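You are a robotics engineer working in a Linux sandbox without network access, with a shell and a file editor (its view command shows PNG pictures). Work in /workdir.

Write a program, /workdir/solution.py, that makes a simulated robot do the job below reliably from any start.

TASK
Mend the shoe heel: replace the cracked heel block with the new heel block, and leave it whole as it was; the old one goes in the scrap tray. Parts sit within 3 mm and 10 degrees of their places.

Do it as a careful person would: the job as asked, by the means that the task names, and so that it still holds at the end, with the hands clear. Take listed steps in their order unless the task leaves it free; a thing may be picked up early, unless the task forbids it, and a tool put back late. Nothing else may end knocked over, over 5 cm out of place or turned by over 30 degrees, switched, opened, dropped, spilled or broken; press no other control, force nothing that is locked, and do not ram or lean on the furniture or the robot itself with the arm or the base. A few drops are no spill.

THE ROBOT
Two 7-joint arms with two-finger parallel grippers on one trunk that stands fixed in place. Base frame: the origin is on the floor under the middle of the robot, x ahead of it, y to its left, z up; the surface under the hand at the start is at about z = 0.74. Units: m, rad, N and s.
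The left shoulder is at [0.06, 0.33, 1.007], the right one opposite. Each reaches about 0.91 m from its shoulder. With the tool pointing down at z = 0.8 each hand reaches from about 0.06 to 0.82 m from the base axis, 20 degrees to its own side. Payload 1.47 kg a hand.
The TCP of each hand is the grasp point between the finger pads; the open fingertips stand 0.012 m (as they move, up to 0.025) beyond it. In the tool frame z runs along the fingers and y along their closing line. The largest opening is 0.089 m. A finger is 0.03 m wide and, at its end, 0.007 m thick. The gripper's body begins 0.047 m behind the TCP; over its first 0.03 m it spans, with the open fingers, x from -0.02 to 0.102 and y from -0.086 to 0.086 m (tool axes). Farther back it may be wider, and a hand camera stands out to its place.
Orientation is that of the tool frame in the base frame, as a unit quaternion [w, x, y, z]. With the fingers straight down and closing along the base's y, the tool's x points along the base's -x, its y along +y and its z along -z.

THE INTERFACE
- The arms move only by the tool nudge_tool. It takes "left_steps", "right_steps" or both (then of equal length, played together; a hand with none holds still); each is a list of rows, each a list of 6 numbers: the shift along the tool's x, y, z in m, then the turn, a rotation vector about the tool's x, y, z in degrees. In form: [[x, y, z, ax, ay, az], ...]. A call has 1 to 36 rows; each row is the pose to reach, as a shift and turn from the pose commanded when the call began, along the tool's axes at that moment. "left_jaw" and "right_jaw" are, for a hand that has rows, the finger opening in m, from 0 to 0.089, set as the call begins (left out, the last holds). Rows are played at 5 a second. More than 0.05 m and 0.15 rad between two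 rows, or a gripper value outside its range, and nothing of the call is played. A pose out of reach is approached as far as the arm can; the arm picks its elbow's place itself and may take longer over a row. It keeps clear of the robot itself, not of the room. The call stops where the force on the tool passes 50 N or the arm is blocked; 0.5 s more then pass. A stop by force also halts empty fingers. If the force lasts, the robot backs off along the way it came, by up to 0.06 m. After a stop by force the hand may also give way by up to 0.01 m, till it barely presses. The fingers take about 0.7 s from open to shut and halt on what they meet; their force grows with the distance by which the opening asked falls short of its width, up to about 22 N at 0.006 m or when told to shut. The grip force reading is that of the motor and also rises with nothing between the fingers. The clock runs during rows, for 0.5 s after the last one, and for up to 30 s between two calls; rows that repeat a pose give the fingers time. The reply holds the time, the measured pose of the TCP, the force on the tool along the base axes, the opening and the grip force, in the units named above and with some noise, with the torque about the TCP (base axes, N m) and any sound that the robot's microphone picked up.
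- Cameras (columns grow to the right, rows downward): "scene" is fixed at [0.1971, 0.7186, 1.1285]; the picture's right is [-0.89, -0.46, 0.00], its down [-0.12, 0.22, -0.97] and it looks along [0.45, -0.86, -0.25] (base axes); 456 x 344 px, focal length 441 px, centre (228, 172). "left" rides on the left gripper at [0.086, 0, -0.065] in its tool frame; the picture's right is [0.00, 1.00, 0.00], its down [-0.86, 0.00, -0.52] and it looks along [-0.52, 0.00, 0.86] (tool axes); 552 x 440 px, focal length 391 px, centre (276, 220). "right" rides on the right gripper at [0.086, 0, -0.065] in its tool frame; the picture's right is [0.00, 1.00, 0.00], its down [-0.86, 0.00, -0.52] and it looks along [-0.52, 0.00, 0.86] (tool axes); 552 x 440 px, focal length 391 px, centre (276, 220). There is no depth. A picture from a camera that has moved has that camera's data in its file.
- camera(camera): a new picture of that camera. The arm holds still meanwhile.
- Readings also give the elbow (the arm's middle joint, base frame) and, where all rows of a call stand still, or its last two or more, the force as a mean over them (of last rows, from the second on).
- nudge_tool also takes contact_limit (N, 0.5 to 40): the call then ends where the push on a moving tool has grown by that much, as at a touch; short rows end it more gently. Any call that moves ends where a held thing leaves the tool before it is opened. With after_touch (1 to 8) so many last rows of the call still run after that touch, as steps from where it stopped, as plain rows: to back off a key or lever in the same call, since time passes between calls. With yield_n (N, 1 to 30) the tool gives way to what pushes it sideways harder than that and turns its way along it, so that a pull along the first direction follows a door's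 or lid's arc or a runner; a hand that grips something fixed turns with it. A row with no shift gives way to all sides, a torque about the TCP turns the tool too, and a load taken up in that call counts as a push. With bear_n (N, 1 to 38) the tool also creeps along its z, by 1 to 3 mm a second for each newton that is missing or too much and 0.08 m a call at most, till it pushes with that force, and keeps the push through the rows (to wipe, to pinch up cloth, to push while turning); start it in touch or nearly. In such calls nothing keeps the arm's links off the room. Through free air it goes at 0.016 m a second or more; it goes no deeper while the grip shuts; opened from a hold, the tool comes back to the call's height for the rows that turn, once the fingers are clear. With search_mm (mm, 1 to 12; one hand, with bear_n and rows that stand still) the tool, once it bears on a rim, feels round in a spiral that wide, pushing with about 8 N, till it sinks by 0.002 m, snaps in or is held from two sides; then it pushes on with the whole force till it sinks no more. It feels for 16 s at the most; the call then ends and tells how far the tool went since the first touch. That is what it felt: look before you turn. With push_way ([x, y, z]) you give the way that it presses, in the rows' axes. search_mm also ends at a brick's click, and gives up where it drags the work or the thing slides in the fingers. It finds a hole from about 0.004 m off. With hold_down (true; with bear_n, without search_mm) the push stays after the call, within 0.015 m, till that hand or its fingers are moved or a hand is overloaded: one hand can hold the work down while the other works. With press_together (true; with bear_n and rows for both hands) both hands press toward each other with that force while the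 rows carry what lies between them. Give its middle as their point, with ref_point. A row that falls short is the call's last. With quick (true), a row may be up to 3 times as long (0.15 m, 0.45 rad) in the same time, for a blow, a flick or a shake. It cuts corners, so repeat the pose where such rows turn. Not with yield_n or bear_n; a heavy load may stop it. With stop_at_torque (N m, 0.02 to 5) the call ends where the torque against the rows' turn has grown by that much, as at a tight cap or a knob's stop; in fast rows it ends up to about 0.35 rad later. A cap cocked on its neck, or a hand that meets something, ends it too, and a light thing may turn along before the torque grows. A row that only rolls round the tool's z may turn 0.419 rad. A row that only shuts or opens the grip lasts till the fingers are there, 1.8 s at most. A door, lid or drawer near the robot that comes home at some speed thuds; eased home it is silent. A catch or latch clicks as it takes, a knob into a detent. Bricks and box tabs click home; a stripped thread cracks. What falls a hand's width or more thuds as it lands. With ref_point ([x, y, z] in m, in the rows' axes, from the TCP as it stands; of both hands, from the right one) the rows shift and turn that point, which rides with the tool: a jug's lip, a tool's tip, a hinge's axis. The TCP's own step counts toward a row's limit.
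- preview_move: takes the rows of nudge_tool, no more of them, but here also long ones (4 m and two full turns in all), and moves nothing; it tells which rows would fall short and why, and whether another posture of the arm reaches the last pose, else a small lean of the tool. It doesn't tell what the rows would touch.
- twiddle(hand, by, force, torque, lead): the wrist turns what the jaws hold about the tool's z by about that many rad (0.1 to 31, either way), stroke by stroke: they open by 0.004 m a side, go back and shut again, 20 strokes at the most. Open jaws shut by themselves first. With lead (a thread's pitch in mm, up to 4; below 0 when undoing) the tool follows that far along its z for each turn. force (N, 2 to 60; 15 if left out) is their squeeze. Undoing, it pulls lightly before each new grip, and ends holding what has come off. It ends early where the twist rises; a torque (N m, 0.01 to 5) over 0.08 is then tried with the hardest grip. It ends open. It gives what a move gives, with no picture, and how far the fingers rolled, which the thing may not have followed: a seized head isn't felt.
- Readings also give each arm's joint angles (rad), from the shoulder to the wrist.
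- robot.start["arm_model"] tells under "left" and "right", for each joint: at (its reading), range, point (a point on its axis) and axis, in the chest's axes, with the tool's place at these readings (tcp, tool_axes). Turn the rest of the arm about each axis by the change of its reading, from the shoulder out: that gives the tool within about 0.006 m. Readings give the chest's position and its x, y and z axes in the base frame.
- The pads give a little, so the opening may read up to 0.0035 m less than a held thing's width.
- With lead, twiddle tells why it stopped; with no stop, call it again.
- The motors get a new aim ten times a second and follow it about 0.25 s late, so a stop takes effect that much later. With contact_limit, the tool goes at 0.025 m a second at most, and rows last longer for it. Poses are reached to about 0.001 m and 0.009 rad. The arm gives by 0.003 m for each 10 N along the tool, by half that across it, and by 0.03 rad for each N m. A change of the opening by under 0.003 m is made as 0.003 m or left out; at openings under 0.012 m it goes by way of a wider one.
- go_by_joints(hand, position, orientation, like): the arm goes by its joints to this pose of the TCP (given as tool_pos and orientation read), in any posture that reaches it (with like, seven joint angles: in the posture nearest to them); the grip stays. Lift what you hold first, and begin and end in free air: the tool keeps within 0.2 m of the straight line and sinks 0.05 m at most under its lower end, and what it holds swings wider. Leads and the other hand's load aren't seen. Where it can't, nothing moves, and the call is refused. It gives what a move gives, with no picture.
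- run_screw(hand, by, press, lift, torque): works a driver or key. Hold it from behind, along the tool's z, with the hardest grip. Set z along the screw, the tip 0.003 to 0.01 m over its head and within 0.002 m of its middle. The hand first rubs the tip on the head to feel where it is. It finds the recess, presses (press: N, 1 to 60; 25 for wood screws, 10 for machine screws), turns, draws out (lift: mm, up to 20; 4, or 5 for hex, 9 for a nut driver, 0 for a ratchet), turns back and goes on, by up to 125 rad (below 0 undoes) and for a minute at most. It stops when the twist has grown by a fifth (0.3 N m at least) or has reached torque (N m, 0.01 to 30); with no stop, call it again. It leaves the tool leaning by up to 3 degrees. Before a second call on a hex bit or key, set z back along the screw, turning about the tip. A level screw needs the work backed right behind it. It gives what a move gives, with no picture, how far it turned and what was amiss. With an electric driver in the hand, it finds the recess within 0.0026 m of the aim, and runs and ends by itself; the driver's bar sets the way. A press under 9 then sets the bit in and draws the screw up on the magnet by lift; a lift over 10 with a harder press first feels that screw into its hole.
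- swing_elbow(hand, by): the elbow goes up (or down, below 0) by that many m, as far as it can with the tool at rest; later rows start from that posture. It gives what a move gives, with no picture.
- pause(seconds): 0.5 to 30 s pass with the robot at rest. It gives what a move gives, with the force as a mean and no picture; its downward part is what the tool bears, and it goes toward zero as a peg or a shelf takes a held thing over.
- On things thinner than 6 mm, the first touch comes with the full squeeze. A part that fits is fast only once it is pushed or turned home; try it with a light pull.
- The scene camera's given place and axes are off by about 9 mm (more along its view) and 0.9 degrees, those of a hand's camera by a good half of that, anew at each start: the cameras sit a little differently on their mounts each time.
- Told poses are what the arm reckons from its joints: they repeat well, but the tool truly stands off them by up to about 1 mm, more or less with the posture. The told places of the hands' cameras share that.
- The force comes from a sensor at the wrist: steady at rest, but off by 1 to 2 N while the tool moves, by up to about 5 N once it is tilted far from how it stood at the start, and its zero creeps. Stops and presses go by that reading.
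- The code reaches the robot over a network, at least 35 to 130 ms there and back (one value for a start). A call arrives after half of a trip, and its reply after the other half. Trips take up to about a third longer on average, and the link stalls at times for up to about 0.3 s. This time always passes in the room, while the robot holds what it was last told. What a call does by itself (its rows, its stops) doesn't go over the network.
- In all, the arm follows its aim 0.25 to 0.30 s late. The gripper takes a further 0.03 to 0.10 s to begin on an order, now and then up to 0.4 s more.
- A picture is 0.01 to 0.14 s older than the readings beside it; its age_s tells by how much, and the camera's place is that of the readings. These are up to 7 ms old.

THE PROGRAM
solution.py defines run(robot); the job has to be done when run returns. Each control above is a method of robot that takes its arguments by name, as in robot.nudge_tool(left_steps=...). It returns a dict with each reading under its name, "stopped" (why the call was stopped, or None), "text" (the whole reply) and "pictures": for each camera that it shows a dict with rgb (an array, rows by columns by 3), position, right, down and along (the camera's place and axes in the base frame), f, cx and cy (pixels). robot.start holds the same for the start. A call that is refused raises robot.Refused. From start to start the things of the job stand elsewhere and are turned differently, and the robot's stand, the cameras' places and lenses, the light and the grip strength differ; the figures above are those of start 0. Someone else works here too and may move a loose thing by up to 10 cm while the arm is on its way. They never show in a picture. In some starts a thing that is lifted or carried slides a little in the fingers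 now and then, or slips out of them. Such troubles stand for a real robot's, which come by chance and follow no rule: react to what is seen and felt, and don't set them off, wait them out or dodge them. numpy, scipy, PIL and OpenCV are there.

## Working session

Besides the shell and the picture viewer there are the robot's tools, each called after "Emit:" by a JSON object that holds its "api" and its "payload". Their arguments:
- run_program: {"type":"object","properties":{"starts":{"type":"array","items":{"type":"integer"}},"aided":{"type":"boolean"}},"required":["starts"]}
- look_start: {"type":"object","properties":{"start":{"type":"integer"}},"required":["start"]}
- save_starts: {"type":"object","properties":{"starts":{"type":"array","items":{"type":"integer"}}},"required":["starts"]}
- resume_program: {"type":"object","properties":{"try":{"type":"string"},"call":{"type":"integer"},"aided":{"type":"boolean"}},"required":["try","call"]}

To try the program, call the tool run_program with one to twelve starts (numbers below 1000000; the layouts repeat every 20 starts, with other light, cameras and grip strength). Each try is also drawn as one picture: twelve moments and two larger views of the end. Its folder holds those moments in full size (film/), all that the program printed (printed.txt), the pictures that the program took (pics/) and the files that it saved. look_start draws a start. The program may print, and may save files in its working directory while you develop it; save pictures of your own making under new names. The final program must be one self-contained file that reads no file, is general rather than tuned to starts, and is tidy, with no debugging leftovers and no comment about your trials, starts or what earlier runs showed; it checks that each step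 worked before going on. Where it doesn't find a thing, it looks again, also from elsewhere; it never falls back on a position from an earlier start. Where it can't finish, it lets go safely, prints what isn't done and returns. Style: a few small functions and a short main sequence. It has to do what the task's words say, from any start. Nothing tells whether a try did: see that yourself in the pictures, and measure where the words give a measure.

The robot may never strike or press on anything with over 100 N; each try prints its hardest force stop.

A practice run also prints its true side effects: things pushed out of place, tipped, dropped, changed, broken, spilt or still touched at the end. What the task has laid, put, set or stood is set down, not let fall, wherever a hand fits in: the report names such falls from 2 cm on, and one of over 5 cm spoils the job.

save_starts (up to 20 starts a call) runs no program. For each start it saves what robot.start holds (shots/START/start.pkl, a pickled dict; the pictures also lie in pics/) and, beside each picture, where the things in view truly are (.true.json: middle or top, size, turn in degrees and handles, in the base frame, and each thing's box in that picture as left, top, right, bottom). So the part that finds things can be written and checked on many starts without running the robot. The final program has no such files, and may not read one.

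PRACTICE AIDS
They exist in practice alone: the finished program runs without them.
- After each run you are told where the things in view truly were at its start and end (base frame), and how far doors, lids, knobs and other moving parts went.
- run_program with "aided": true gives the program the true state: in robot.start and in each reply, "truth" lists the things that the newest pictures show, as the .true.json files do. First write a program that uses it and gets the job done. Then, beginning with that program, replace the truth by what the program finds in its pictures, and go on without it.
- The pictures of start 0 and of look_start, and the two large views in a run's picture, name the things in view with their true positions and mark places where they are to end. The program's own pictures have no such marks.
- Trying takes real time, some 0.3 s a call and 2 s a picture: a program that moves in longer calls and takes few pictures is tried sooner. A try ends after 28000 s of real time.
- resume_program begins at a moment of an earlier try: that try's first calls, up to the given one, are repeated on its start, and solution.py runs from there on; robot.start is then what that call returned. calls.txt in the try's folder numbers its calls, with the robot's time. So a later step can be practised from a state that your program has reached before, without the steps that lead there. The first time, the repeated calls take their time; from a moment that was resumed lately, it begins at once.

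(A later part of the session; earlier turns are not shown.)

```bash
cd /workdir && cat dev/build.sh && wc -l dev/p*.py && cat dev/p1_vision.py
```

```text
#!/bin/bash
cd /workdir
cat dev/p1_vision.py dev/p2_hand.py dev/p3_job.py > dev/core.py
if [ "$1" = final ]; then cp dev/core.py solution.py; else cat dev/core.py dev/dbg.py > solution.py; fi
if [ "$1" = drop ] || [ "$1" = cramp ] || [ "$1" = res ] || [ "$1" = edge ]; then cat dev/$1.py >> solution.py; echo "SEED = ${2:-0}" >> solution.py; fi
python3 -c "import solution" && wc -l solution.py
  279 dev/p1_old.py
  403 dev/p1_vision.py
  155 dev/p2_hand.py
  527 dev/p3_job.py
 1364 total
"""Mend the shoe heel: take off the tip, the band and the cracked block, then stack the new block, the band and the tip.

Things are found by fitting their outlines to the pictures of the hand cameras. Poses are 4x4 matrices in the base frame.
"""
from collections import namedtuple
from contextlib import suppress
from itertools import chain

import cv2
import numpy as np
from numpy.linalg import inv, norm
from scipy.ndimage import maximum_filter1d
from scipy.spatial.transform import Rotation

UP = np.array([0, 0, 1.0])
TABLE, BOARD, BOARD_SIZE = 0.740, 0.752, np.array([0.24, 0.62])
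TRAY_SIZE, TRAY_FLOOR = np.array([0.11, 0.09, 0.025]), 0.004
HOLE, TAPER, POST_X, POST_TOP, SOLE = 0.009, 0.0007, 0.0009, 0.8905, 0.893
WIDE, OPEN, PLAY, REACH = 0.089, 0.060, 0.008, 0.73
CARRY_HEIGHT, CLEAR_HEIGHT, FOLD_HEIGHT = 0.82, 0.95, 1.02
LIKELY, SURE, CRAMPED = 0.32, 0.5, -0.9
SLIGHT, STEEP = 0.35, 0.7
GRIP_LIKING = (0, -0.05, -0.5, -0.5)

# Boxes to keep clear of, as middle and size: the leaning leaflet from the board, the rest from the floor under the heel.
LEAFLET, LEAFLET_LEAN = ((0.30, 0.15, 0.834), (0.2, 0.54, 0.3)), (0, 0.42, 0)
SHOE = [((0.07, 0, 0.752), (0.174, 0.098, 0.024)), ((0.01, 0, 0.80), (0.08, 0.06, 0.09)),
        ((0.125, 0, 0.824), (0.146, 0.084, 0.144))]
HEEL = (0, 0, 0.87), (0.05, 0.05, 0.052)

# seat: height of the part's middle on the heel; grip: height of the fingertips over its underside.
Part = namedtuple("Part", "name colour size seat grip")
LIFT = Part("heel lift", "brown", (0.0474, 0.0456, 0.008), 0.8470, None)
OLD = Part("cracked heel block", "grey", (0.0466, 0.0442, 0.025), 0.8635, 0.012)
NEW = Part("new heel block", "red", (0.0466, 0.0442, 0.025), 0.8635, 0.008)
BAND = Part("heel band", "gold", (0.0445, 0.0423, 0.009), 0.8805, 0.0017)
TIP = Part("rubber heel tip", "black", (0.0428, 0.0409, 0.011), 0.8905, 0.002)

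# Ranges of brightness (as a share of the picture's bright parts), of red / green and of green / blue. Red glares pink.
COLOURS = {"black": [((0.01, 0.3), (0.85, 1.6), (0.8, 2.2))],
           "grey": [((0.22, 0.8), (0.9, 1.25), (0.9, 1.55)), ((0.16, 0.4), (0.9, 1.32), (0.9, 2.1))],
           "brown": [((0.12, 0.65), (1.3, 2.3), (1.3, 60))],
           "gold": [((0.2, 3.0), (1.0, 1.55), (1.18, 60))],
           "red": [((0.08, 1.2), (2.2, 60), (0.5, 3.0)), ((0.4, 3.0), (1.3, 2.2), (0.8, 1.1))],
           "green": [((0.1, 1.1), (0.1, 0.8), (1.0, 3.0))],
           "pale": [((0.5, 3.0), (0.85, 1.07), (0.85, 1.17))],
           "wood": [((0.65, 3.0), (1.08, 1.4), (1.18, 1.7))]}

# How far a fit may shift along x, y, z and turn about them.
UNTURNED = (0.01, 0.01, 0.0005, 0.002, 0.002, 0.004)
RESTING = (0.01, 0.01, 0.0005, 0.002, 0.002, 0.3)
LEANING = (0.01, 0.01, 0.001, 0.02, 0.02, 0.3)
FREE = (0.01, 0.01, 0.006, 0.15, 0.15, 0.3)
SLIDING = (0.005, 0.001, 0.001, 0.01, 0.02, 0.01)

# Where a hand looks over the bench from, and its heading in degrees.
OVERVIEWS = [("right", (0.33, -0.20, 1.15), 160), ("left", (0.33, 0.20, 1.15), -160), ("left", (0.35, 0, 1.15), 180),
             ("left", (0.55, 0.15, 1.10), -90), ("left", (0.52, 0.15, 1.10), 90),
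             ("right", (0.55, -0.15, 1.10), 90), ("right", (0.52, -0.15, 1.10), -90)]


class Mishap(Exception):
    """A step went wrong in a way that another attempt may mend."""


class Stuck(Exception):
    """The job can't go on."""


# ---------------------------------------------------------------- poses

def pose(xyz=(0, 0, 0), turn=(0, 0, 0)):
    """A pose, or a stack of them, from a place and a rotation vector."""
    xyz, turn = np.broadcast_arrays(np.asarray(xyz, float), np.asarray(turn, float))
    T = np.zeros(xyz.shape[:-1] + (4, 4))
    T[..., :3, :3] = Rotation.from_rotvec(turn.reshape(-1, 3).copy()).as_matrix().reshape(xyz.shape + (3,))
    T[..., :3, 3], T[..., 3, 3] = xyz, 1
    return T


def level(xyz, yaw):
    return pose(xyz, np.multiply.outer(yaw, UP))


def flipped(T):
    return T @ pose(turn=(np.pi, 0, 0))


def downward(xyz, yaw):
    return flipped(level(xyz, yaw))


def raised(T, dz):
    return pose(UP * dz) @ T


def offset(A, B):
    """Shift and rotation vector that lead from A to B, in A's axes."""
    D = inv(A) @ B
    return np.r_[D[:3, 3], Rotation.from_matrix(D[:3, :3]).as_rotvec()]


def turned(T, vectors):
    return vectors @ np.swapaxes(T[..., :3, :3], -1, -2)


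def placed(T, points):
    return turned(T, points) + T[..., None, :3, 3]


def heading(T):
    return np.arctan2(T[..., 1, 0], T[..., 0, 0])


def apart(A, B):
    """How far the rim of a small thing moves between two poses."""
    return norm(placed(A, 0.025 * np.eye(3)) - placed(B, 0.025 * np.eye(3)), axis=-1).max(-1)


def wrap(angle):
    return (angle + np.pi) % (2 * np.pi) - np.pi


def unit(v):
    return v / (norm(v, axis=-1, keepdims=True) + 1e-12)


def ramp(value, low, high):
    return np.clip((value - low) / (high - low), 0, 1)


def grid(*axes):
    return np.stack(np.meshgrid(*axes, indexing="ij"), -1).reshape(-1, len(axes))


def span(half, step):
    return step * np.arange(-round(half / step), round(half / step) + 1)


def circle(count):
    return np.linspace(0, 2 * np.pi, count, endpoint=False)


# ---------------------------------------------------------------- shapes

# An edge sample is four vectors: point, direction, and the normals of the two faces that meet there.
# face: points that show the colour; stances: the poses in which the thing can rest on a plane; lean: how far off them.
Shape = namedtuple("Shape", "name edges face colour stances size lean", defaults=[None, 0])


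def segment(start, end, face, other, count):
    points = np.linspace(start, end, 2 * count + 1)[1::2]
    return np.stack(np.broadcast_arrays(points, unit(np.subtract(end, start)), face, other), 1)


def rectangle(length, width, z, face, count):
    ends = np.array([(1, 1, 0), (-1, 1, 0), (-1, -1, 0), (1, -1, 0)]) * (length / 2, width / 2, 0) + UP * z
    sides = zip(np.roll(ends, 1, 0), ends)
    return np.concatenate([segment(a, b, face, unit(np.cross(b - a, UP)), count) for a, b in sides])


def rim(part, z, face):
    """The D-shaped outline of a part at height z; x points to its flat front."""
    front, side = part.size[0] / 2, part.size[1] / 2
    knee, corner = side - front, side - TAPER
    angle = np.linspace(0, np.pi, 41)[1::2]
    out = np.c_[-np.sin(angle), np.cos(angle), 0 * angle]
    arc = np.stack(np.broadcast_arrays(out * side + (knee, 0, z), np.cross(out, UP), out, face), 1)
    flanks = [segment((knee, s * side, z), (front, s * corner, z), (0, s, 0), face, 7) for s in (1, -1)]
    return np.concatenate([arc, segment((front, -corner, z), (front, corner, z), (1, 0, 0), face, 12), *flanks])


def post_square(size, z, face, count=4):
    """The outline of the post, or of the hole for it, which shows only along with its face."""
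    edges = rectangle(size, size, z, face, count)
    edges[:, 0, 0] += POST_X
    edges[:, 3] = face
    return edges


def patch(half_length, half_width, z):
    return np.delete(grid((-1, 0, 1), (-1, 0, 1), [1]), 4, 0) * (half_length, half_width, z)


def stances(part):
    """How a part can rest on a plane: flat, on a flank, or on its front."""
    front, side, top = np.divide(part.size, 2)
    on_front = pose(UP * front, (np.pi / 2, 0, 0)) @ pose(turn=-np.pi / 2 * UP)
    return [pose(UP * top), pose(UP * side, (np.pi / 2, 0, 0)), on_front]


def part_shape(part, fallen=False):
    """A loose part about its middle; it lies flat unless it has fallen. The tip shows no hole."""
    front, side, top = np.divide(part.size, 2)
    edges = [rim(part, top, UP), rim(part, 0.0005 - top, -UP)]
    for s in (1, -1):
        corner = np.array([front, s * (side - TAPER), 0])
        edges.append(segment(corner - UP * top, corner + UP * top, (1, 0, 0), (0, s, 0), int(top / 0.003)))
        edges += [post_square(HOLE, s * top, s * UP)] * (part is not TIP)
    rests, lean = (stances(part), STEEP) if fallen else (stances(part)[:1], SLIGHT)
    return Shape(part.name, np.concatenate(edges), patch(0.012, 0.012, top), part.colour, rests, part.size, lean)


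def heel_shape(stack):
    """The parts on the post, in a frame on the floor under the heel."""
    top, z = stack[-1], stack[-1].seat + stack[-1].size[2] / 2
    edges = [rim(top, z, UP)] + [rim(part, part.seat - part.size[2] / 2, -UP) for part in stack[-2:]]
    if top is not TIP:
        edges += [post_square(0.004, POST_TOP, UP), post_square(0.0083, POST_TOP - 0.0028, UP, 8)]
    return Shape("heel", np.concatenate(edges), patch(0.012, 0.012, z), top.colour, [pose(-UP * BOARD)])


TRAY = Shape("scrap tray", np.concatenate([rectangle(*TRAY_SIZE[:2], s * TRAY_SIZE[2] / 2, s * UP, 14) for s in (1, -1)]),
             patch(0.035, 0.025, 0), "green", [pose(UP * TRAY_SIZE[2] / 2)], TRAY_SIZE)


def finger_reach(opening):
    """How far the fingertips stand beyond the TCP at this opening."""
    return np.sqrt(0.055 ** 2 - (opening / 2 - 0.00894) ** 2) - 0.03004


def hand_points(opening):
    """Points on the wedge-shaped fingers, the gripper's body and the camera, in the tool frame."""
    outline = np.array([(0, 0), (7, 0), (10.5, 5), (14, 10), (17, 15), (20, 21), (30, 40), (42, 58), (42, 90)]) / 1000
    fingers = [(x, s * (opening / 2 + out), finger_reach(opening) - back)
               for x in (-0.016, 0, 0.016) for s in (1, -1) for out, back in outline]
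    body = grid((-0.05, 0.05), (-0.045, 0, 0.045), [-0.07])
    return np.r_[fingers, body, grid((0.07, 0.102), (-0.02, 0.02), [-0.047])]


def finger_edges():
    """The outline of the wide open fingers as their own camera sees it, in the tool frame."""
    lines = np.array([[(10, 44.6, 22.05), (-10, 44.6, 21.85)], [(-13.7, 44.6, 18), (-13.8, 44.6, 0)],
                      [(16.7, 46.4, 20.83), (16.7, 49.9, 20.83)], [(16.7, 51.36, 19), (16.7, 51.37, 10)],
                      [(8.7, 58.33, 2), (8.7, 58.4, -14)]]) / 1000 - UP * 0.012
    return np.concatenate([segment(*line * (1, s, 1), -UP, -UP, 8) for line in lines for s in (1, -1)])


def flanks(part, hold):
    """Where a part at this pose in the tool frame begins and ends along the fingers' closing line."""
    across = placed(hold, part_shape(part).edges[:, 0])[..., 1]
    return across.min(-1), across.max(-1)


def grips(part, T=np.eye(4)):
    """Tool poses in the frame of a part at T: twice across its flanks and twice along it, or else across its faces."""
    stance = max(stances(part), key=lambda stance: stance[2, :3] @ T[2, :3])
    _, width, height = abs(stance[:3, :3]) @ part.size
    z = max(part.grip, height - 0.017) + finger_reach(width)
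    yaws = (0, 180, 90, -90) if stance[2, 2] > 0.5 else (0, 180, 0, 180)
    return inv(stance) @ downward([(0.002, 0, z)] * 2 + [(0, 0, z)] * 2, np.radians(yaws))


# ---------------------------------------------------------------- pictures

class Shot:
    """A picture, the pose of its camera, and the pixels that the hand leaves clear."""

    def __init__(self, picture, camera):
        self.camera, self.f = camera, picture["f"]
        self.centre = np.array([picture["cx"], picture["cy"]]) - 0.5
        rgb = picture["rgb"].astype(np.float32) / 255
        self.lab = cv2.cvtColor(cv2.GaussianBlur(rgb, (0, 0), 0.6), cv2.COLOR_RGB2Lab)
        r, g, b = cv2.split(cv2.GaussianBlur(rgb, (0, 0), 1.5) + 0.02)
        self.tone = np.log(np.dstack([(r + g + b) / np.percentile(r + g + b, 80), r / g, g / b])).astype(np.float32)
        self.clear = np.ones(rgb.shape[:2], np.uint8)

    def project(self, points):
        local = (points - self.camera[:3, 3]) @ self.camera[:3, :3]
        return self.centre + self.f * local[..., :2] / np.maximum(local[..., 2:], 1e-3)

    def hide(self, points):
        cv2.fillConvexPoly(self.clear, cv2.convexHull(self.project(points).round().astype(np.int32)), 0)

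    def edges(self, edges, T):
        """Pixels, image normals, pixels per metre and visibility of edge samples at pose(s) T."""
        points = placed(T, edges[:, 0])
        pixels = self.project(points)
        along = unit(self.project(points + 1e-4 * turned(T, edges[:, 1])) - pixels)
        sight = self.camera[:3, 3] - points
        distance = norm(sight, axis=-1)
        facing = np.maximum(*[(turned(T, edges[:, k]) * sight).sum(-1) for k in (2, 3)]) / distance
        seen = (facing > 0.05) & (sample(self.clear, pixels) > 0)
        return pixels, along[..., ::-1] * (-1, 1), self.f / distance, seen

    def nearest_edges(self, pixels, normals, reach):
        """Offset along each normal to the best colour edge within reach, and that edge's strength."""
        steps = span(reach + 1, 0.5)
        line = pixels[:, None] + steps[:, None] * normals[:, None]
        sideways = np.reshape([-1.5, 0, 1.5], (3, 1, 1, 1)) * normals[:, None, ::-1] * (-1, 1)
        colours, clear = sample(self.lab, line + sideways).mean(0), sample(self.clear, line)
        slope, steps = norm(colours[:, 4:] - colours[:, :-4], axis=-1) * clear[:, 4:] * clear[:, :-4], steps[2:-2]
        best = (slope * np.exp(-0.5 * (steps / reach) ** 2)).argmax(1)
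        peak = slope[np.arange(len(best)), best]
        weights = np.maximum(slope - 0.6 * peak[:, None], 0) * (abs(steps - steps[best, None]) <= 1.5)
        return weights @ steps / (weights.sum(1) + 1e-9), peak

    def likeness(self, colour, points):
        """How much the picture shows the colour at these points, from 0 to 1, and which of them it shows at all."""
        pixels = self.project(points)
        tone, (low, high) = sample(self.tone, pixels)[..., None, :], np.moveaxis(np.log(COLOURS[colour]), -1, 0)
        within = ramp(np.minimum(tone - low, high - tone) / (0.3, 0.08, 0.1), -1, 0)
        return within.min(-1).max(-1), sample(self.clear, pixels)


def sample(image, pixels):
    """The image at any array of pixels; zero outside of it."""
    flat = pixels.reshape(-1, 2).astype(np.float32)
    rows = np.resize(flat, (len(flat) // 1024 + 1, 1024, 2))
    values = cv2.remap(image, rows, None, cv2.INTER_LINEAR).reshape((-1,) + image.shape[2:])
    return values[:len(flat)].reshape(pixels.shape[:-1] + image.shape[2:])


def tint(shots, colour, points):
    """The share of each group of points that shows the colour."""
    like, seen = np.concatenate([shot.likeness(colour, points) for shot in shots], -1)
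    return (like * seen).sum(-1) / np.maximum(seen.sum(-1), 0.6 * points.shape[-2])


def coloured(shots, shape, T):
    """1 if a thing at T shows its own colour, 0 if it doesn't."""
    return ramp(tint(shots, shape.colour, placed(T, shape.face)), 0.1, 0.6)


def contrast(shots, edges, poses, slack):
    """For each pose, how much the colour changes across its outline, give or take slack metres."""
    total, count = 0, 8
    for shot in shots:
        pixels, normals, scale, seen = shot.edges(edges[::2], poses)
        across = normals * (slack * scale)[..., None]
        change = norm(sample(shot.lab, pixels + across) - sample(shot.lab, pixels - across), axis=-1)
        total, count = total + (seen * change / (change + 15)).sum(-1), count + seen.sum(-1)
    return total / count


def fit(shots, edges, T, spread, reaches):
    """Pull a pose onto the pictures' edges. Returns it with the share of its visible outline that lies on one."""
    axes = np.kron(np.eye(2), T[:3, :3]) / np.reshape(spread, (6, 1))
    start, stiffness, nudges = T, axes.T @ axes, pose(*np.hsplit(1e-5 * np.eye(6), 2))
    for reach in reaches:
        found = []
        for shot in shots:
            pixels, normals, _, seen = shot.edges(edges, T)
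            if seen.sum() >= 12:
                moved = shot.project(placed(T @ nudges, edges[seen, 0])) - pixels[seen]
                found.append(((moved * normals[seen]).sum(-1).T / 1e-5,
                              *shot.nearest_edges(pixels[seen], normals[seen], reach)))
        if not found:
            return T, 0.0
        J, miss, strength = map(np.concatenate, zip(*found))
        step = np.zeros(6)
        for scale in (1, 0.4, 0.25):
            w = ramp(strength, 1, 14) / (1 + ((miss - J @ step) / (scale * reach)) ** 2) ** 2 / (0.4 * reach) ** 2
            step = np.linalg.solve(J.T * w @ J + stiffness, J.T * w @ miss - stiffness @ offset(start, T))
        T = T @ pose(step[:3], step[3:])
    return T, (ramp(strength, 3, 9) * ramp(abs(miss), 1.8, 0.8)).sum() / (len(miss) + 4)


def best_fit(shots, edges, poses, spread, slack, tries):
    """Rank rough poses, fit the most promising ones, and return the best with its share."""
    chunks = np.array_split(poses, len(poses) // 2000 + 1)
    scores, fits = np.concatenate([contrast(shots, edges, chunk, slack) for chunk in chunks]), []
    while len(fits) < tries and scores.max() >= 0:
        T = poses[scores.argmax()]
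        distance = norm(placed(T, edges[:, 0]).mean(0) - shots[-1].camera[:3, 3])
        fits.append(fit(shots, edges, T, spread, np.geomspace(max(3, 1.5 * slack * shots[-1].f / distance), 2.5, 7)))
        scores[apart(poses, T) < 3 * slack] = -1
    return max(fits, key=lambda found: found[1])


def search(shots, shape, planes, spread, slack, turns=24):
    """The best match for a shape that rests on one of these planes, any way round, and its quality from 0 to 1."""
    spins, found = level((0, 0, 0), circle(turns)), [(None, 0.0)]
    for stance, trust in zip(shape.stances, (1, 0.8, 0.8)):
        likely = planes[tint(shots, shape.colour, placed(planes @ stance, shape.face)) > 0.4]
        if len(likely):
            rough = [contrast(shots, shape.edges[::2], likely @ spin @ stance, 1.5 * slack) for spin in spins[::3]]
            poses = likely[np.argsort(-np.max(rough, 0))[:150], None] @ spins @ stance
            T, share = best_fit(shots, shape.edges, poses.reshape(-1, 4, 4), spread, slack, 6)
            found.append((T, trust * share * coloured(shots, shape, T)))
    return max(found, key=lambda match: match[1])


def better(match, other, margin):
    """The first of two matches, unless the other one beats it by a margin."""
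    return other if other[1] > match[1] + margin else match


def find_board(shots):
    """The pale board on the wood, in a frame on the floor under its middle, and the quality of the match."""
    inside, outline, outside = [rectangle(*BOARD_SIZE + margin, BOARD, UP, 16) for margin in (-0.03, 0, 0.03)]
    x, y, yaw = grid(0.56 + span(0.24, 0.012), span(0.36, 0.015), span(0.4, 0.05)).T
    poses = level(np.c_[x, y, 0 * x], yaw)
    scores = tint(shots, "pale", placed(poses, inside[::2, 0])) * tint(shots, "wood", placed(poses, outside[::2, 0]))
    return best_fit(shots, outline, poses[np.argsort(-scores)[:20]], RESTING, 0.01, 2)


def camera_mount(pictures, mount):
    """Correct a hand camera's pose in the tool frame from where the open fingers show in its pictures."""
    shots = [Shot(picture, np.eye(4)) for picture in pictures]
    shifts = pose(grid(span(0.016, 0.002), span(0.016, 0.002), span(0.016, 0.004)))
    tool, share = best_fit(shots, finger_edges(), shifts @ inv(mount), [0.01] * 6, 0.0012, 4)
    return inv(tool) if share > 0.6 else mount
```

```bash
cd /workdir && cat dev/p2_hand.py
```

```text
# ---------------------------------------------------------------- one arm

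class Hand:
    """An arm with its gripper and camera. hold is the pose of the held part in the tool frame."""

    def __init__(self, robot, side):
        start, picture = robot.start, robot.start["pictures"][side]
        self.robot, self.side, self.sign = robot, side, 1 if side == "left" else -1
        self.shoulder = start["chest position"] + np.dot(start["arm_model"][side]["point"][0], start["chest axes"])
        self.home = downward((0.30, 0.42 * self.sign, 1.13), -1.2 * self.sign)
        self.part, self.hold, self.snaps, self.knocks = None, None, 0, 0
        self.read(start)
        axes = Rotation.from_matrix(np.c_[picture["right"], picture["down"], picture["along"]])
        self.mount = self.given_mount = inv(self.tool) @ pose(picture["position"], axes.as_rotvec())
        self.aim, self.finger_pictures = self.tool, [picture]

    def read(self, reply):
        quaternion = np.roll(reply[self.side + "_orientation"], -1)
        self.tool = pose(reply[self.side + "_tool_pos"], Rotation.from_quat(quaternion).as_rotvec())
        self.opening, self.stopped = reply[self.side + "_gripper_width"], reply["stopped"]
        self.wrist = self.sign * reply[self.side + "_joint angles"][6]
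        self.snaps += "snap" in reply["text"]

    def bearing(self, T):
        return np.arctan2(T[..., 1, 3] - self.shoulder[1], T[..., 0, 3] - self.shoulder[0])

    def comfort(self, tools):
        """0 for poses well within the reach of the arm and the turn of the wrist, falling steeply near their ends."""
        reach = norm(tools[..., :2, 3] - 0.2 * tools[..., :2, 2] - self.shoulder[:2], axis=-1)
        twist = np.degrees(abs(wrap(heading(tools) - self.bearing(tools))))
        return -(np.maximum(reach - 0.65, 0) / 0.045) ** 2 - (np.maximum(twist - 110, 0) / 45) ** 2

    def held_corners(self):
        return placed(self.hold, grid(*[(-0.5, 0.5)] * 3) * self.part.size)

    def overhang(self):
        """How far the fingertips stand out under the held part."""
        return -self.part.size[2] / 2 - placed(inv(self.hold), hand_points(self.opening))[:, 2].min()

    def outline(self):
        return np.r_[hand_points(self.opening), self.held_corners()] if self.part else hand_points(OPEN)

    def play(self, path, jaw=None, **options):
        """Send poses to the arm as rows, and notice if the held part is gone."""
        if jaw is not None:
            options[self.side + "_jaw"] = float(jaw)
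        for batch in np.split(np.array(path), range(36, len(path), 36)):
            rows = np.array([offset(self.aim, T) for T in batch])
            options[self.side + "_steps"] = np.c_[rows[:, :3], np.degrees(rows[:, 3:])].tolist()
            self.read(self.robot.nudge_tool(**options))
            self.aim = batch[-1]
            if self.stopped or apart(self.aim, self.tool) > 0.01:
                break
        # The robot takes the pose reached as the commanded one: wholly when it is far off, else in part.
        shift, turn = np.split(offset(self.aim, self.tool), 2)
        self.aim = self.aim @ pose(shift * (1 if self.stopped or norm(shift) > 0.003 else 0.6),
                                   turn * (1 if norm(turn) > 0.025 else 0.25))
        lost = "left the tool" in str(self.stopped)
        if self.part and (lost or self.opening < self.width(self.part, self.hold) - 0.006):
            part, self.part = self.part, None
            raise Mishap(f"the {part.name} slipped out of the fingers")

    def move(self, *goals, step=0.04, rest=2, **options):
        """Go through the goals in straight lines and come to rest."""
        path = [self.aim]
        for goal in goals:
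            change = offset(path[-1], goal)
            count = int(max(norm(change[:3]) / step, norm(change[3:]) / 0.14)) + 1
            path += list(path[-1] @ pose(*np.hsplit(np.linspace(0, change, count + 1)[1:], 2)))
        self.play(path[1:] + path[-1:] * rest, **options)

    def way(self, goal):
        """Upright poses along the straight line to a goal, turning the way round that the wrist allows."""
        wrist = self.wrist + wrap(self.bearing(self.aim) - self.bearing(goal))
        turn = wrap(wrist + heading(goal) - heading(self.aim)) - wrist
        count = int(max(norm(goal[:2, 3] - self.aim[:2, 3]) / 0.032, abs(turn) / 0.135)) + 2
        return downward(np.linspace(self.aim[:3, 3], goal[:3, 3], count), heading(self.aim) + np.linspace(0, turn, count))

    def travel(self, *goals, jaw=None):
        self.move(*goals, jaw=jaw)
        if not self.stopped and apart(self.tool, goals[-1]) > 0.003:
            self.move(raised(goals[-1], max(0, self.tool[2, 3] - goals[-1][2, 3])), goals[-1])
        self.knocks += bool(self.stopped)
        if self.stopped and self.knocks > 1:
            raise Stuck(f"something is in the way of the {self.side} arm")
        if self.stopped or self.part and apart(self.tool, goals[-1]) > 0.02:
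            raise Mishap(f"the {self.side} arm didn't get where it was sent")

    def fold(self, goal):
        """Go by the joints to a pose near the body; on a straight way there the elbow would swing far out."""
        bearing, quaternion = self.bearing(goal), np.roll(Rotation.from_matrix(goal[:3, :3]).as_quat(), 1)
        like = np.array([-self.sign * bearing, -0.6, 0, 2.1, 0, 1.7, self.sign * wrap(heading(goal) - bearing)])
        with suppress(self.robot.Refused):
            self.read(self.robot.go_by_joints(hand=self.side, position=goal[:3, 3].tolist(),
                                              orientation=quaternion.tolist(), like=like.tolist()))
            self.aim = self.tool
        return apart(self.tool, goal) < 0.01

    def feel(self, goal, beyond=0.0, step=0.005, limit=4):
        """Go gently to the goal, or a little below it, or till a touch. Returns the height left over."""
        self.move(raised(goal, -beyond), step=step, rest=1, contact_limit=limit)
        return self.tool[2, 3] - goal[2, 3]

    def back_off(self, distance, step=0.02):
        self.move(self.aim @ pose(-UP * distance), step=step)

    @staticmethod
    def width(part, hold):
        return part.size[abs(hold[1, :3]).argmax()]

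    def grasp(self, part, T):
        """Shut the fingers on a part that is seen at T; they centre it and square it up between them."""
        self.move(jaw=0, rest=5)
        hold = inv(self.tool) @ T
        if not -0.003 < self.opening - self.width(part, hold) < 0.0025:
            raise Mishap(f"the fingers didn't close on the {part.name} as they should")
        across = hold[:3, :3] @ np.round(hold[1, :3])
        self.part = part
        self.hold = pose(hold[:3, 3] * (1, 0, 1), np.cross(across, (0, 1, 0))) @ pose(-hold[:3, 3]) @ hold

    def let_go(self):
        self.part = None
        self.move(jaw=min(self.opening + 0.007, WIDE), rest=4)
        self.back_off(0.05)

    def look(self):
        """Take a picture, measure in it how the held part sits, and mask the part and the fingers."""
        picture = self.robot.camera(camera=self.side)["pictures"][self.side]
        if self.opening > WIDE - 0.001 and len(self.finger_pictures) < 4:
            self.finger_pictures.append(picture)
            self.mount = camera_mount(self.finger_pictures, self.given_mount)
        shot = Shot(picture, self.mount)
        for s in (1, -1):
            across = s * (self.opening / 2 + np.array([-0.0005, 0.016]))
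            shot.hide(grid((-0.016, 0.018), across, (-0.04, finger_reach(self.opening) - 0.001)))
        if self.part:
            self.measure_hold(shot)
            shot.hide(self.held_corners())
        shot.camera = self.tool @ self.mount
        return shot

    def measure_hold(self, shot):
        """Notice and follow it when the part has slid, sunk or swung between the pads."""
        edges, hold = part_shape(self.part).edges, self.hold
        T, share = fit([shot], edges, hold, SLIDING, (5, 4, 3, 2.5, 2.5, 2.5))
        for sink, swing, margin in [(0, 0, 0.05), (0.008, 0, 0.05), (0.008, 0.4, 0.15)]:
            if not swing or share < 0.55:
                slides = grid(span(0.012, 0.002), [0], span(sink, 0.002), [0], span(swing, 0.1), [0])
                poses = pose(hold[:3, 3] + slides[:, :3], slides[:, 3:]) @ pose(-hold[:3, 3]) @ hold
                spread = np.add(SLIDING, (0, 0, sink / 4, 0, swing / 5, 0))
                T, share = better((T, share), best_fit([shot], edges, poses, spread, 0.0012, 3), margin)
        if share > 0.45 and apart(T, hold) > 0.0015:
            self.hold, _ = fit([shot], edges, T, np.multiply(SLIDING, 1.5), (3, 2.5, 2.5))
```

```bash
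cd /workdir && cat dev/p3_job.py | head -330
```

```text
# ---------------------------------------------------------------- what stands where

class Bench:
    """The last seen pose and the size of each thing, by name, and the parts that are on the heel's post."""

    def __init__(self, board, shots):
        self.board, self.at, self.stack = board, {}, [LIFT, OLD, BAND, TIP]
        self.ground = placed(board, grid(span(0.27, 0.006) - 0.06, span(0.6, 0.006), [0]))
        spots = placed(board, grid(span(0.18, 0.015) - 0.12, span(0.46, 0.02), [0]))
        spots[:, 2] = self.surface(spots)
        self.spots = spots[self.bare(shots, spots)]

    def past_edge(self, points):
        """How far points lie outside the board's nearest edge, and the outward direction there."""
        local = placed(inv(self.board), points)[..., :2]
        past = abs(local) - BOARD_SIZE / 2
        return past.max(-1), (np.sign(local) * np.eye(2)[past.argmax(-1)]) @ self.board[:3, :2].T

    def surface(self, points):
        return np.where(self.past_edge(points)[0] < 0, BOARD, TABLE)

    def over_tray(self, points, margin=0.0):
        return (abs(placed(inv(self.at[TRAY.name]), points))[..., :2] < TRAY_SIZE[:2] / 2 + margin).all(-1)

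    def in_tray(self, T):
        return self.over_tray(T[None, :3, 3], -0.012).all()

    def bare(self, shots, spots, radius=0.042):
        """Which spots one of the pictures shows as all board or all wood."""
        disc = grid(span(radius, radius / 5), span(radius, radius / 5), [0])
        discs = spots[:, None] + disc[norm(disc, axis=1) < 1.01 * radius]
        pale, wood = [np.max([tint([shot], colour, discs) for shot in shots], 0) for colour in ("pale", "wood")]
        return (abs(self.past_edge(spots)[0]) > radius) & (np.where(spots[:, 2] > TABLE, pale, wood) > 0.96)

    def planes(self, shape, points):
        """Planes on which a thing can rest over these points: board, table, across the edge, the tray, the sole."""
        floor = points * (1, 1, 0)
        if shape.size is None:
            return pose(floor + UP * BOARD)
        radius, (past, outward) = shape.size[0] / 2, self.past_edge(floor)
        tilt = np.arctan((BOARD - TABLE) / (radius + np.maximum(past, 0)))[:, None]
        across = pose(floor + UP * (TABLE + radius * np.sin(tilt)), np.cross(UP, outward) * tilt)
        planes = [pose(floor + UP * BOARD)[past < 0.006], pose(floor + UP * TABLE)[past > radius - 0.008],
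                  across[(past > -0.004) & (past < radius + 0.012)]]
        if TRAY.name in self.at and shape is not TRAY:
            planes.append(pose(floor + UP * self.tray_floor()[2, 3])[self.over_tray(floor)])
        if shape.lean == STEEP:
            over_sole = norm(placed(inv(self.at["heel"]), floor) - (0.16, 0, 0), axis=1) < 0.04
            planes.append(pose(floor + UP * SOLE)[over_sole])
        return np.concatenate(planes)

    def tray_floor(self):
        return self.at[TRAY.name] @ pose(UP * (TRAY_FLOOR - TRAY_SIZE[2] / 2))

    def loose(self, but):
        """Pose and size of each part that lies about, but for one."""
        return [(self.at[part.name], part.size) for part in (OLD, NEW, BAND, TIP) if part.name in self.at.keys() - {but}]

    def room(self, points, but=None):
        """The least gap between each group of points and the things on the bench, but for one."""
        boxes = [(self.board @ pose(LEAFLET[0], LEAFLET_LEAN), LEAFLET[1])] + self.loose(but)
        if "heel" in self.at:
            boxes += [(self.at["heel"] @ pose(middle), size) for middle, size in SHOE + [HEEL] * (but != "heel")]
        gaps = [(abs(placed(inv(T), points)) - np.divide(size, 2)).max(-1) for T, size in boxes]
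        if TRAY.name in self.at.keys() - {but}:
            past = abs(placed(inv(self.at[TRAY.name]), points)) - TRAY_SIZE / 2
            outside, within = past[..., :2].max(-1), self.over_tray(points.mean(-2, keepdims=True))
            gaps.append(np.maximum(np.where(within, -outside - 0.003, outside), past[..., 2]))
        return np.min(gaps, (0, -1))

    def ease(self, hand, tools, but=None, opening=OPEN):
        """How well a hand can work at these poses: 0 at best, below -1 when it is doubtful."""
        return hand.comfort(tools) + np.minimum(self.room(placed(tools, hand_points(opening)), but) / 0.02 - 1, 0)

    def headroom(self, hand, tools):
        """How much each pose has to be raised for the hand and what it holds to keep well clear of everything."""
        rises = np.arange(0, 0.14, 0.01)
        poses = pose(np.outer(rises, UP)) @ tools[..., None, :, :]
        close = (self.room(placed(poses, hand.outline())) < 0.015) & (poses[..., 2, 3] < CLEAR_HEIGHT)
        return np.where(close, rises + 0.01, 0).max(-1)

    def low_way(self, hand, way):
        """Lower and bend a way, so that a held part stays close over the table and goes round the tray and the shoe."""
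        line = way[-1, :3, 3] - way[0, :3, 3]
        bows = np.outer(span(0.3, 0.075), np.sin(np.linspace(0, np.pi, len(way))))
        ways = pose(bows[..., None] * np.cross(UP, line)) @ way
        ways[..., 2, 3] = max(CARRY_HEIGHT, way[:, 2, 3].min())
        ways[..., 2, 3] += maximum_filter1d(self.headroom(hand, ways), 3)
        places = ways[..., :3, 3]
        risks = self.over_tray(places, 0.03) + self.near_front(places) + 0.5 * abs(bows) - 0.5 * hand.comfort(ways)
        return ways[(places[..., 2] + 0.1 * risks).mean(1).argmin()]

    def near_front(self, points):
        """1 where the table's front edge may be, 0 over the board."""
        return ramp(placed(inv(self.board), points)[..., 0], -0.07, -0.15)

    def openness(self, spots, but=None):
        """How well spots serve to leave a part on: far from the other things and from the table's front edge."""
        return 4 * np.minimum(self.room(spots[:, None], but), 0.1) - 0.6 * self.near_front(spots)

    def seats(self, part):
        """The poses in which a part may end up: the cracked block in the tray, the others on the post."""
        if part is not OLD:
            return self.at["heel"] @ pose([UP * part.seat])
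        x, y, yaw = grid(span(0.012, 0.003), span(0.009, 0.003), circle(4)).T
        return self.tray_floor() @ level(np.c_[x, y, 0 * x + part.size[2] / 2], yaw)

    def match(self, shot, shape, near):
        """The pose of a thing that a close picture shows about where it is expected, and the quality of the match."""
        points = near[:3, 3] + grid(span(0.012, 0.003), span(0.012, 0.003), [0])
        planes = self.planes(shape, points) @ level((0, 0, 0), heading(near))
        # The bare lift hardly shows against the sole, so it keeps the heading that the whole heel gave.
        spread = UNTURNED if shape.colour == LIFT.colour else RESTING
        T, share = fit([shot], shape.edges, near, spread, np.geomspace(5, 2.5, 7))
        best = T, share * max(0.65, coloured([shot], shape, T))
        best = better(best, search([shot], shape, planes, spread, 0.002, turns=1), 0.01)
        T, quality = better(best, search([shot], shape, planes, RESTING, 0.002), 0.1)
        if T[2, 2] < 0.995:
            T, _ = fit([shot], shape.edges, T, LEANING, (4, 3, 2.5, 2.5))
        if shape.size is None or quality > 0.6:
            return T, quality
        # It may lean on something or lie on top of it, and so be nearer to the camera than it seems.
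        points = T[:3, 3] + grid(span(0.012, 0.004), span(0.012, 0.004), [0])
        points = np.concatenate([points + unit(shot.camera[:3, 3] - T[:3, 3]) * up for up in span(0.02, 0.007) + 0.012])
        found = [search([shot], shape, pose(points, lean) @ inv(shape.stances[0]), FREE, 0.002)
                 for lean in grid(span(shape.lean, SLIGHT), span(shape.lean, SLIGHT), [0])]
        return better((T, quality), max(found, key=lambda match: match[1]), 0.15)

    def measure(self, shot, shape, near):
        """Note and return the pose of a thing if the picture shows it; less proof will do where it was expected."""
        T, quality = self.match(shot, shape, near)
        mistaken = shape is not TRAY and any(norm(T[:3, 3] - other[:3, 3]) < 0.008 for other, _ in self.loose(shape.name))
        if not mistaken and quality > (LIKELY if apart(T, near) < 0.003 else SURE):
            self.at[shape.name] = T
            return T

    def topmost(self, shot, part):
        """Note and tell whether the picture shows this part as the topmost on the post."""
        heel, below = self.at["heel"], [other for other in self.stack if other is not part]
        without, with_it = [self.match(shot, heel_shape(stack), heel)[1] for stack in (below, below + [part])]
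        if with_it > max(without, LIKELY):
            self.stack = below + [part]
            self.at.pop(part.name, None)
        else:
            self.stack, self.at[part.name] = below, raised(heel, part.seat + 0.01)
        return part in self.stack


# ---------------------------------------------------------------- both arms at work

class Worker:
    """Both arms at the bench. One works while the other waits at its side."""

    def __init__(self, robot):
        self.hands = [Hand(robot, "left"), Hand(robot, "right")]
        self.hand, self.bench, self.dropped, self.misses = self.hands[0], None, set(), []

    def go(self, hand, tool, jaw=None):
        """Bring a hand to a pose, or as low over it as a brisk move may safely come."""
        for other in self.hands:
            if other is not hand and tool is not hand.home and apart(other.tool, other.home) > 0.03:
                self.go(other, other.home)
        self.hand = hand
        if not hand.part and tool[2, 3] > FOLD_HEIGHT and norm(tool[:2, 3] - hand.shoulder[:2]) < 0.45:
            hand.travel(raised(hand.aim, max(0, FOLD_HEIGHT - hand.aim[2, 3])), jaw=jaw)
            if hand.fold(tool):
                return
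        tool = raised(tool, self.bench.headroom(hand, tool)) if self.bench else tool
        way = hand.way(tool)
        if len(way) < 3 and norm(tool[:2, 3] - hand.aim[:2, 3]) < 0.015:
            way = []
        elif hand.part:
            way = self.bench.low_way(hand, way)
        else:
            way[:, 2, 3] = np.maximum(way[:, 2, 3], CLEAR_HEIGHT)
        hand.travel(*way, tool, jaw=None if hand.part else jaw)

    # ------------------------------------------------------------ looking

    def overviews(self, near=None):
        """Pictures of the bench from above: first over the place in question, if any, then from all sides."""
        views = [(hand, downward(xyz, np.radians(yaw))) for side, xyz, yaw in OVERVIEWS for hand in self.hands
                 if hand.side == side and (hand.part or not self.hand.part)]
        if near is not None:
            views.sort(key=lambda view: norm(view[1][:2, 3] - near[:2, 3]))
            out = near[:2, 3] - self.hand.shoulder[:2]
            above = self.hand.shoulder[:2] + unit(out) * min(norm(out), 0.6)
            views.insert(0, (self.hand, downward((*above, 1.03), heading(self.hand.aim))))
        for hand, view in views:
            self.go(hand, view, WIDE)
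            yield hand.look()

    def survey(self):
        """Find the board, the heel, the tray and the new block."""
        shots = []
        for shot in self.overviews():
            shots.append(shot)
            board, quality = find_board(shots) if len(shots) > 2 else (None, 0)
            if quality > 0.45:
                break
        else:
            raise Stuck("the work board isn't to be seen")
        self.bench = bench = Bench(board, shots)
        for shape in (heel_shape(bench.stack), TRAY, part_shape(NEW)):
            bench.at[shape.name] = next(self.sightings(shape, shots))

    def sightings(self, shape, shots):
        """Places where a thing may be, from these pictures and then from new ones; each is offered only once."""
        bench = self.bench
        planes = bench.planes(shape, bench.ground)
        places = planes[:, :3, 3]
        reach = np.min([norm(places[:, :2] - hand.shoulder[:2], axis=1) for hand in self.hands], 0)
        free = bench.room(places[:, None] + UP * 0.02, shape.name) > -0.012
        astray = (shape.lean == STEEP) & (bench.past_edge(places)[0] > 0.03)
        planes = planes[(reach < REACH) & (free | astray)]
        for group in chain([shots], ([shot] for shot in self.overviews(bench.at.get(shape.name)))):
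            T, quality = search(group, shape, planes, RESTING, 0.004)
            if quality > LIKELY:
                yield T
                planes = planes[norm(planes[:, :2, 3] - T[:2, 3], axis=1) > 0.02]
        raise Stuck(f"the {shape.name} isn't to be seen")

    def close_in(self, shape, station):
        """Find a thing from close by. station(T) gives the hand and the pose from which to look at it."""
        shots = []
        for T in chain([self.bench.at[shape.name]], self.sightings(shape, shots)):
            for _ in range(3):
                self.bench.at[shape.name] = T
                hand, view = station(T)
                self.go(hand, view, OPEN)
                shots[:] = [hand.look()]
                T = self.bench.measure(shots[0], shape, T)
                if T is None:
                    break
                if station(T)[0] is hand and apart(station(T)[1], view) < 0.012:
                    break
            if T is not None:
                return T

    def on_heel(self, part):
        """Look from straight above whether the part is the topmost on the post."""
        above = self.bench.at["heel"][:3, 3] + UP * (part.seat + 0.08)
        self.go(self.hand, downward(above, heading(self.hand.aim)), OPEN)
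        return self.bench.topmost(self.hand.look(), part)

    # ------------------------------------------------------------ taking

    def seat_ease(self, part):
        """How well each hand serves with each of the four grips at the part's seat."""
        tools = self.bench.seats(part)[:, None] @ grips(part)
        return np.array([self.bench.ease(hand, tools, "heel").max(0) for hand in self.hands])

    def choose(self, part, T, tools, liking, but, opening=OPEN):
        """The best hand and pose for taking a part at T, with the fingertips off the bench, and the ease of it."""
        tips = placed(tools, np.r_[hand_points(OPEN), hand_points(part.size[1])])
        rises = np.maximum(self.bench.surface(tips) + 0.001 - tips[..., 2], 0).max(-1)
        bites = T[2, 3] + abs(T[2, :3]) @ part.size / 2 - tips[..., 2].min(-1) - rises
        tools = pose(np.outer(rises, UP)) @ tools
        ease = np.array([self.bench.ease(hand, tools, but, opening) for hand in self.hands])
        ease -= 2 * ramp(bites, 0.006, 0.002) + sum(apart(tools, miss) < 0.006 for miss in self.misses)
        index, best = np.unravel_index((ease + liking).argmax(), ease.shape)
        return self.hands[index], tools[best], ease[index, best]

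    def best_grip(self, part, T, but):
        """Choose among the four grips; one that serves at the seat too, or that a hand is poised for, is liked."""
        tools = T @ grips(part, T)
        poised = np.array([apart(hand.tool @ pose(UP * 0.03), tools) < 0.036 for hand in self.hands])
        liking = 0.5 * np.maximum(self.seat_ease(part), -1.2) + GRIP_LIKING + 0.12 * poised + [[0.05], [0]]
        return self.choose(part, T, tools, liking, but)

    def best_pinch(self, part, T):
        """Choose among pinches from any way round, upright or leaning, for a part that the grips can't get at."""
        yaw, lean = grid(circle(12), span(0.5, 0.25)).T
        tools = downward(T[:3, 3], heading(T) + yaw) @ pose(turn=np.outer(lean, (0, 1, 0)))
        left, right = flanks(part, inv(tools) @ T)
        tools = tools @ pose(np.c_[0.018 * lean, (left + right) / 2, 0 * lean - 0.02])
        return self.choose(part, T, tools, -0.5 * abs(lean) - 50 * (right - left), part.name, part.size[1] + PLAY)

    def straddle(self, part, tool):
        """Bring the open fingers gently down round a part. A pose that they can't get to is avoided from then on."""
        self.hand.feel(tool)
        if apart(self.hand.tool, tool) > 0.004:
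            self.misses.append(tool)
            raise Mishap(f"the fingers didn't get down round the {part.name}")

    def pull_clear(self, part, T):
        """Shift a part that lies too close to something into the open."""
        bench, (hand, tool, _) = self.bench, self.best_pinch(part, T)
        self.go(hand, tool @ pose(-UP * 0.14), np.ptp(flanks(part, inv(tool) @ T)) + PLAY)
        self.straddle(part, tool)
        hand.move(jaw=0, rest=5)
        if hand.opening < 0.006 or hand.feel(tool @ pose(-UP * 0.035)) < -0.01:
            raise Mishap(f"the {part.name} couldn't be pulled clear")
        shifts = (bench.spots - hand.aim[:3, 3]) * (1, 1, 0)
        ways = pose(np.linspace(0, shifts, 8)[1:]) @ hand.aim
        scores = bench.ease(hand, ways, part.name).mean(0) + 2 * bench.openness(bench.spots, part.name)
        hand.feel(ways[-1, np.argmax(scores - norm(shifts, axis=1))])
        hand.feel(hand.aim, beyond=hand.aim[2, 3] - TABLE)
        bench.at[part.name] = hand.tool @ inv(tool) @ T
        hand.let_go()

    def pick(self, part):
        """Take a part off the heel or up from the bench. False for a cracked block that lies wedged in the tray."""
        bench, on_heel = self.bench, part in self.bench.stack
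        shape = heel_shape(bench.stack) if on_heel else part_shape(part, part in self.dropped)
        inner = pose(UP * part.seat * on_heel)

        def station(T):
            hand, tool, _ = self.best_grip(part, T @ inner, shape.name)
            return hand, tool @ pose(-UP * 0.06)

        T = self.close_in(shape, station)
        if not on_heel and self.best_grip(part, T, part.name)[2] < CRAMPED:
            if part is OLD and bench.in_tray(T) and self.best_pinch(part, T)[2] < CRAMPED:
                return False
            self.pull_clear(part, T)
            T = self.close_in(shape, station)
        hand, view = station(T)
        tool = view @ pose(UP * 0.06)
        self.go(hand, view, OPEN)
        self.straddle(part, tool)
        seen = bench.measure(hand.look(), shape, T)
        if seen is None or apart(seen, T) > 0.006:
            raise Mishap(f"the {part.name} has moved")
        if apart(hand.tool, seen @ inv(T) @ tool) > 0.0012:
            hand.feel(seen @ inv(T) @ tool)
        hand.grasp(part, seen @ inner)
        bench.at.pop(part.name, None)
```

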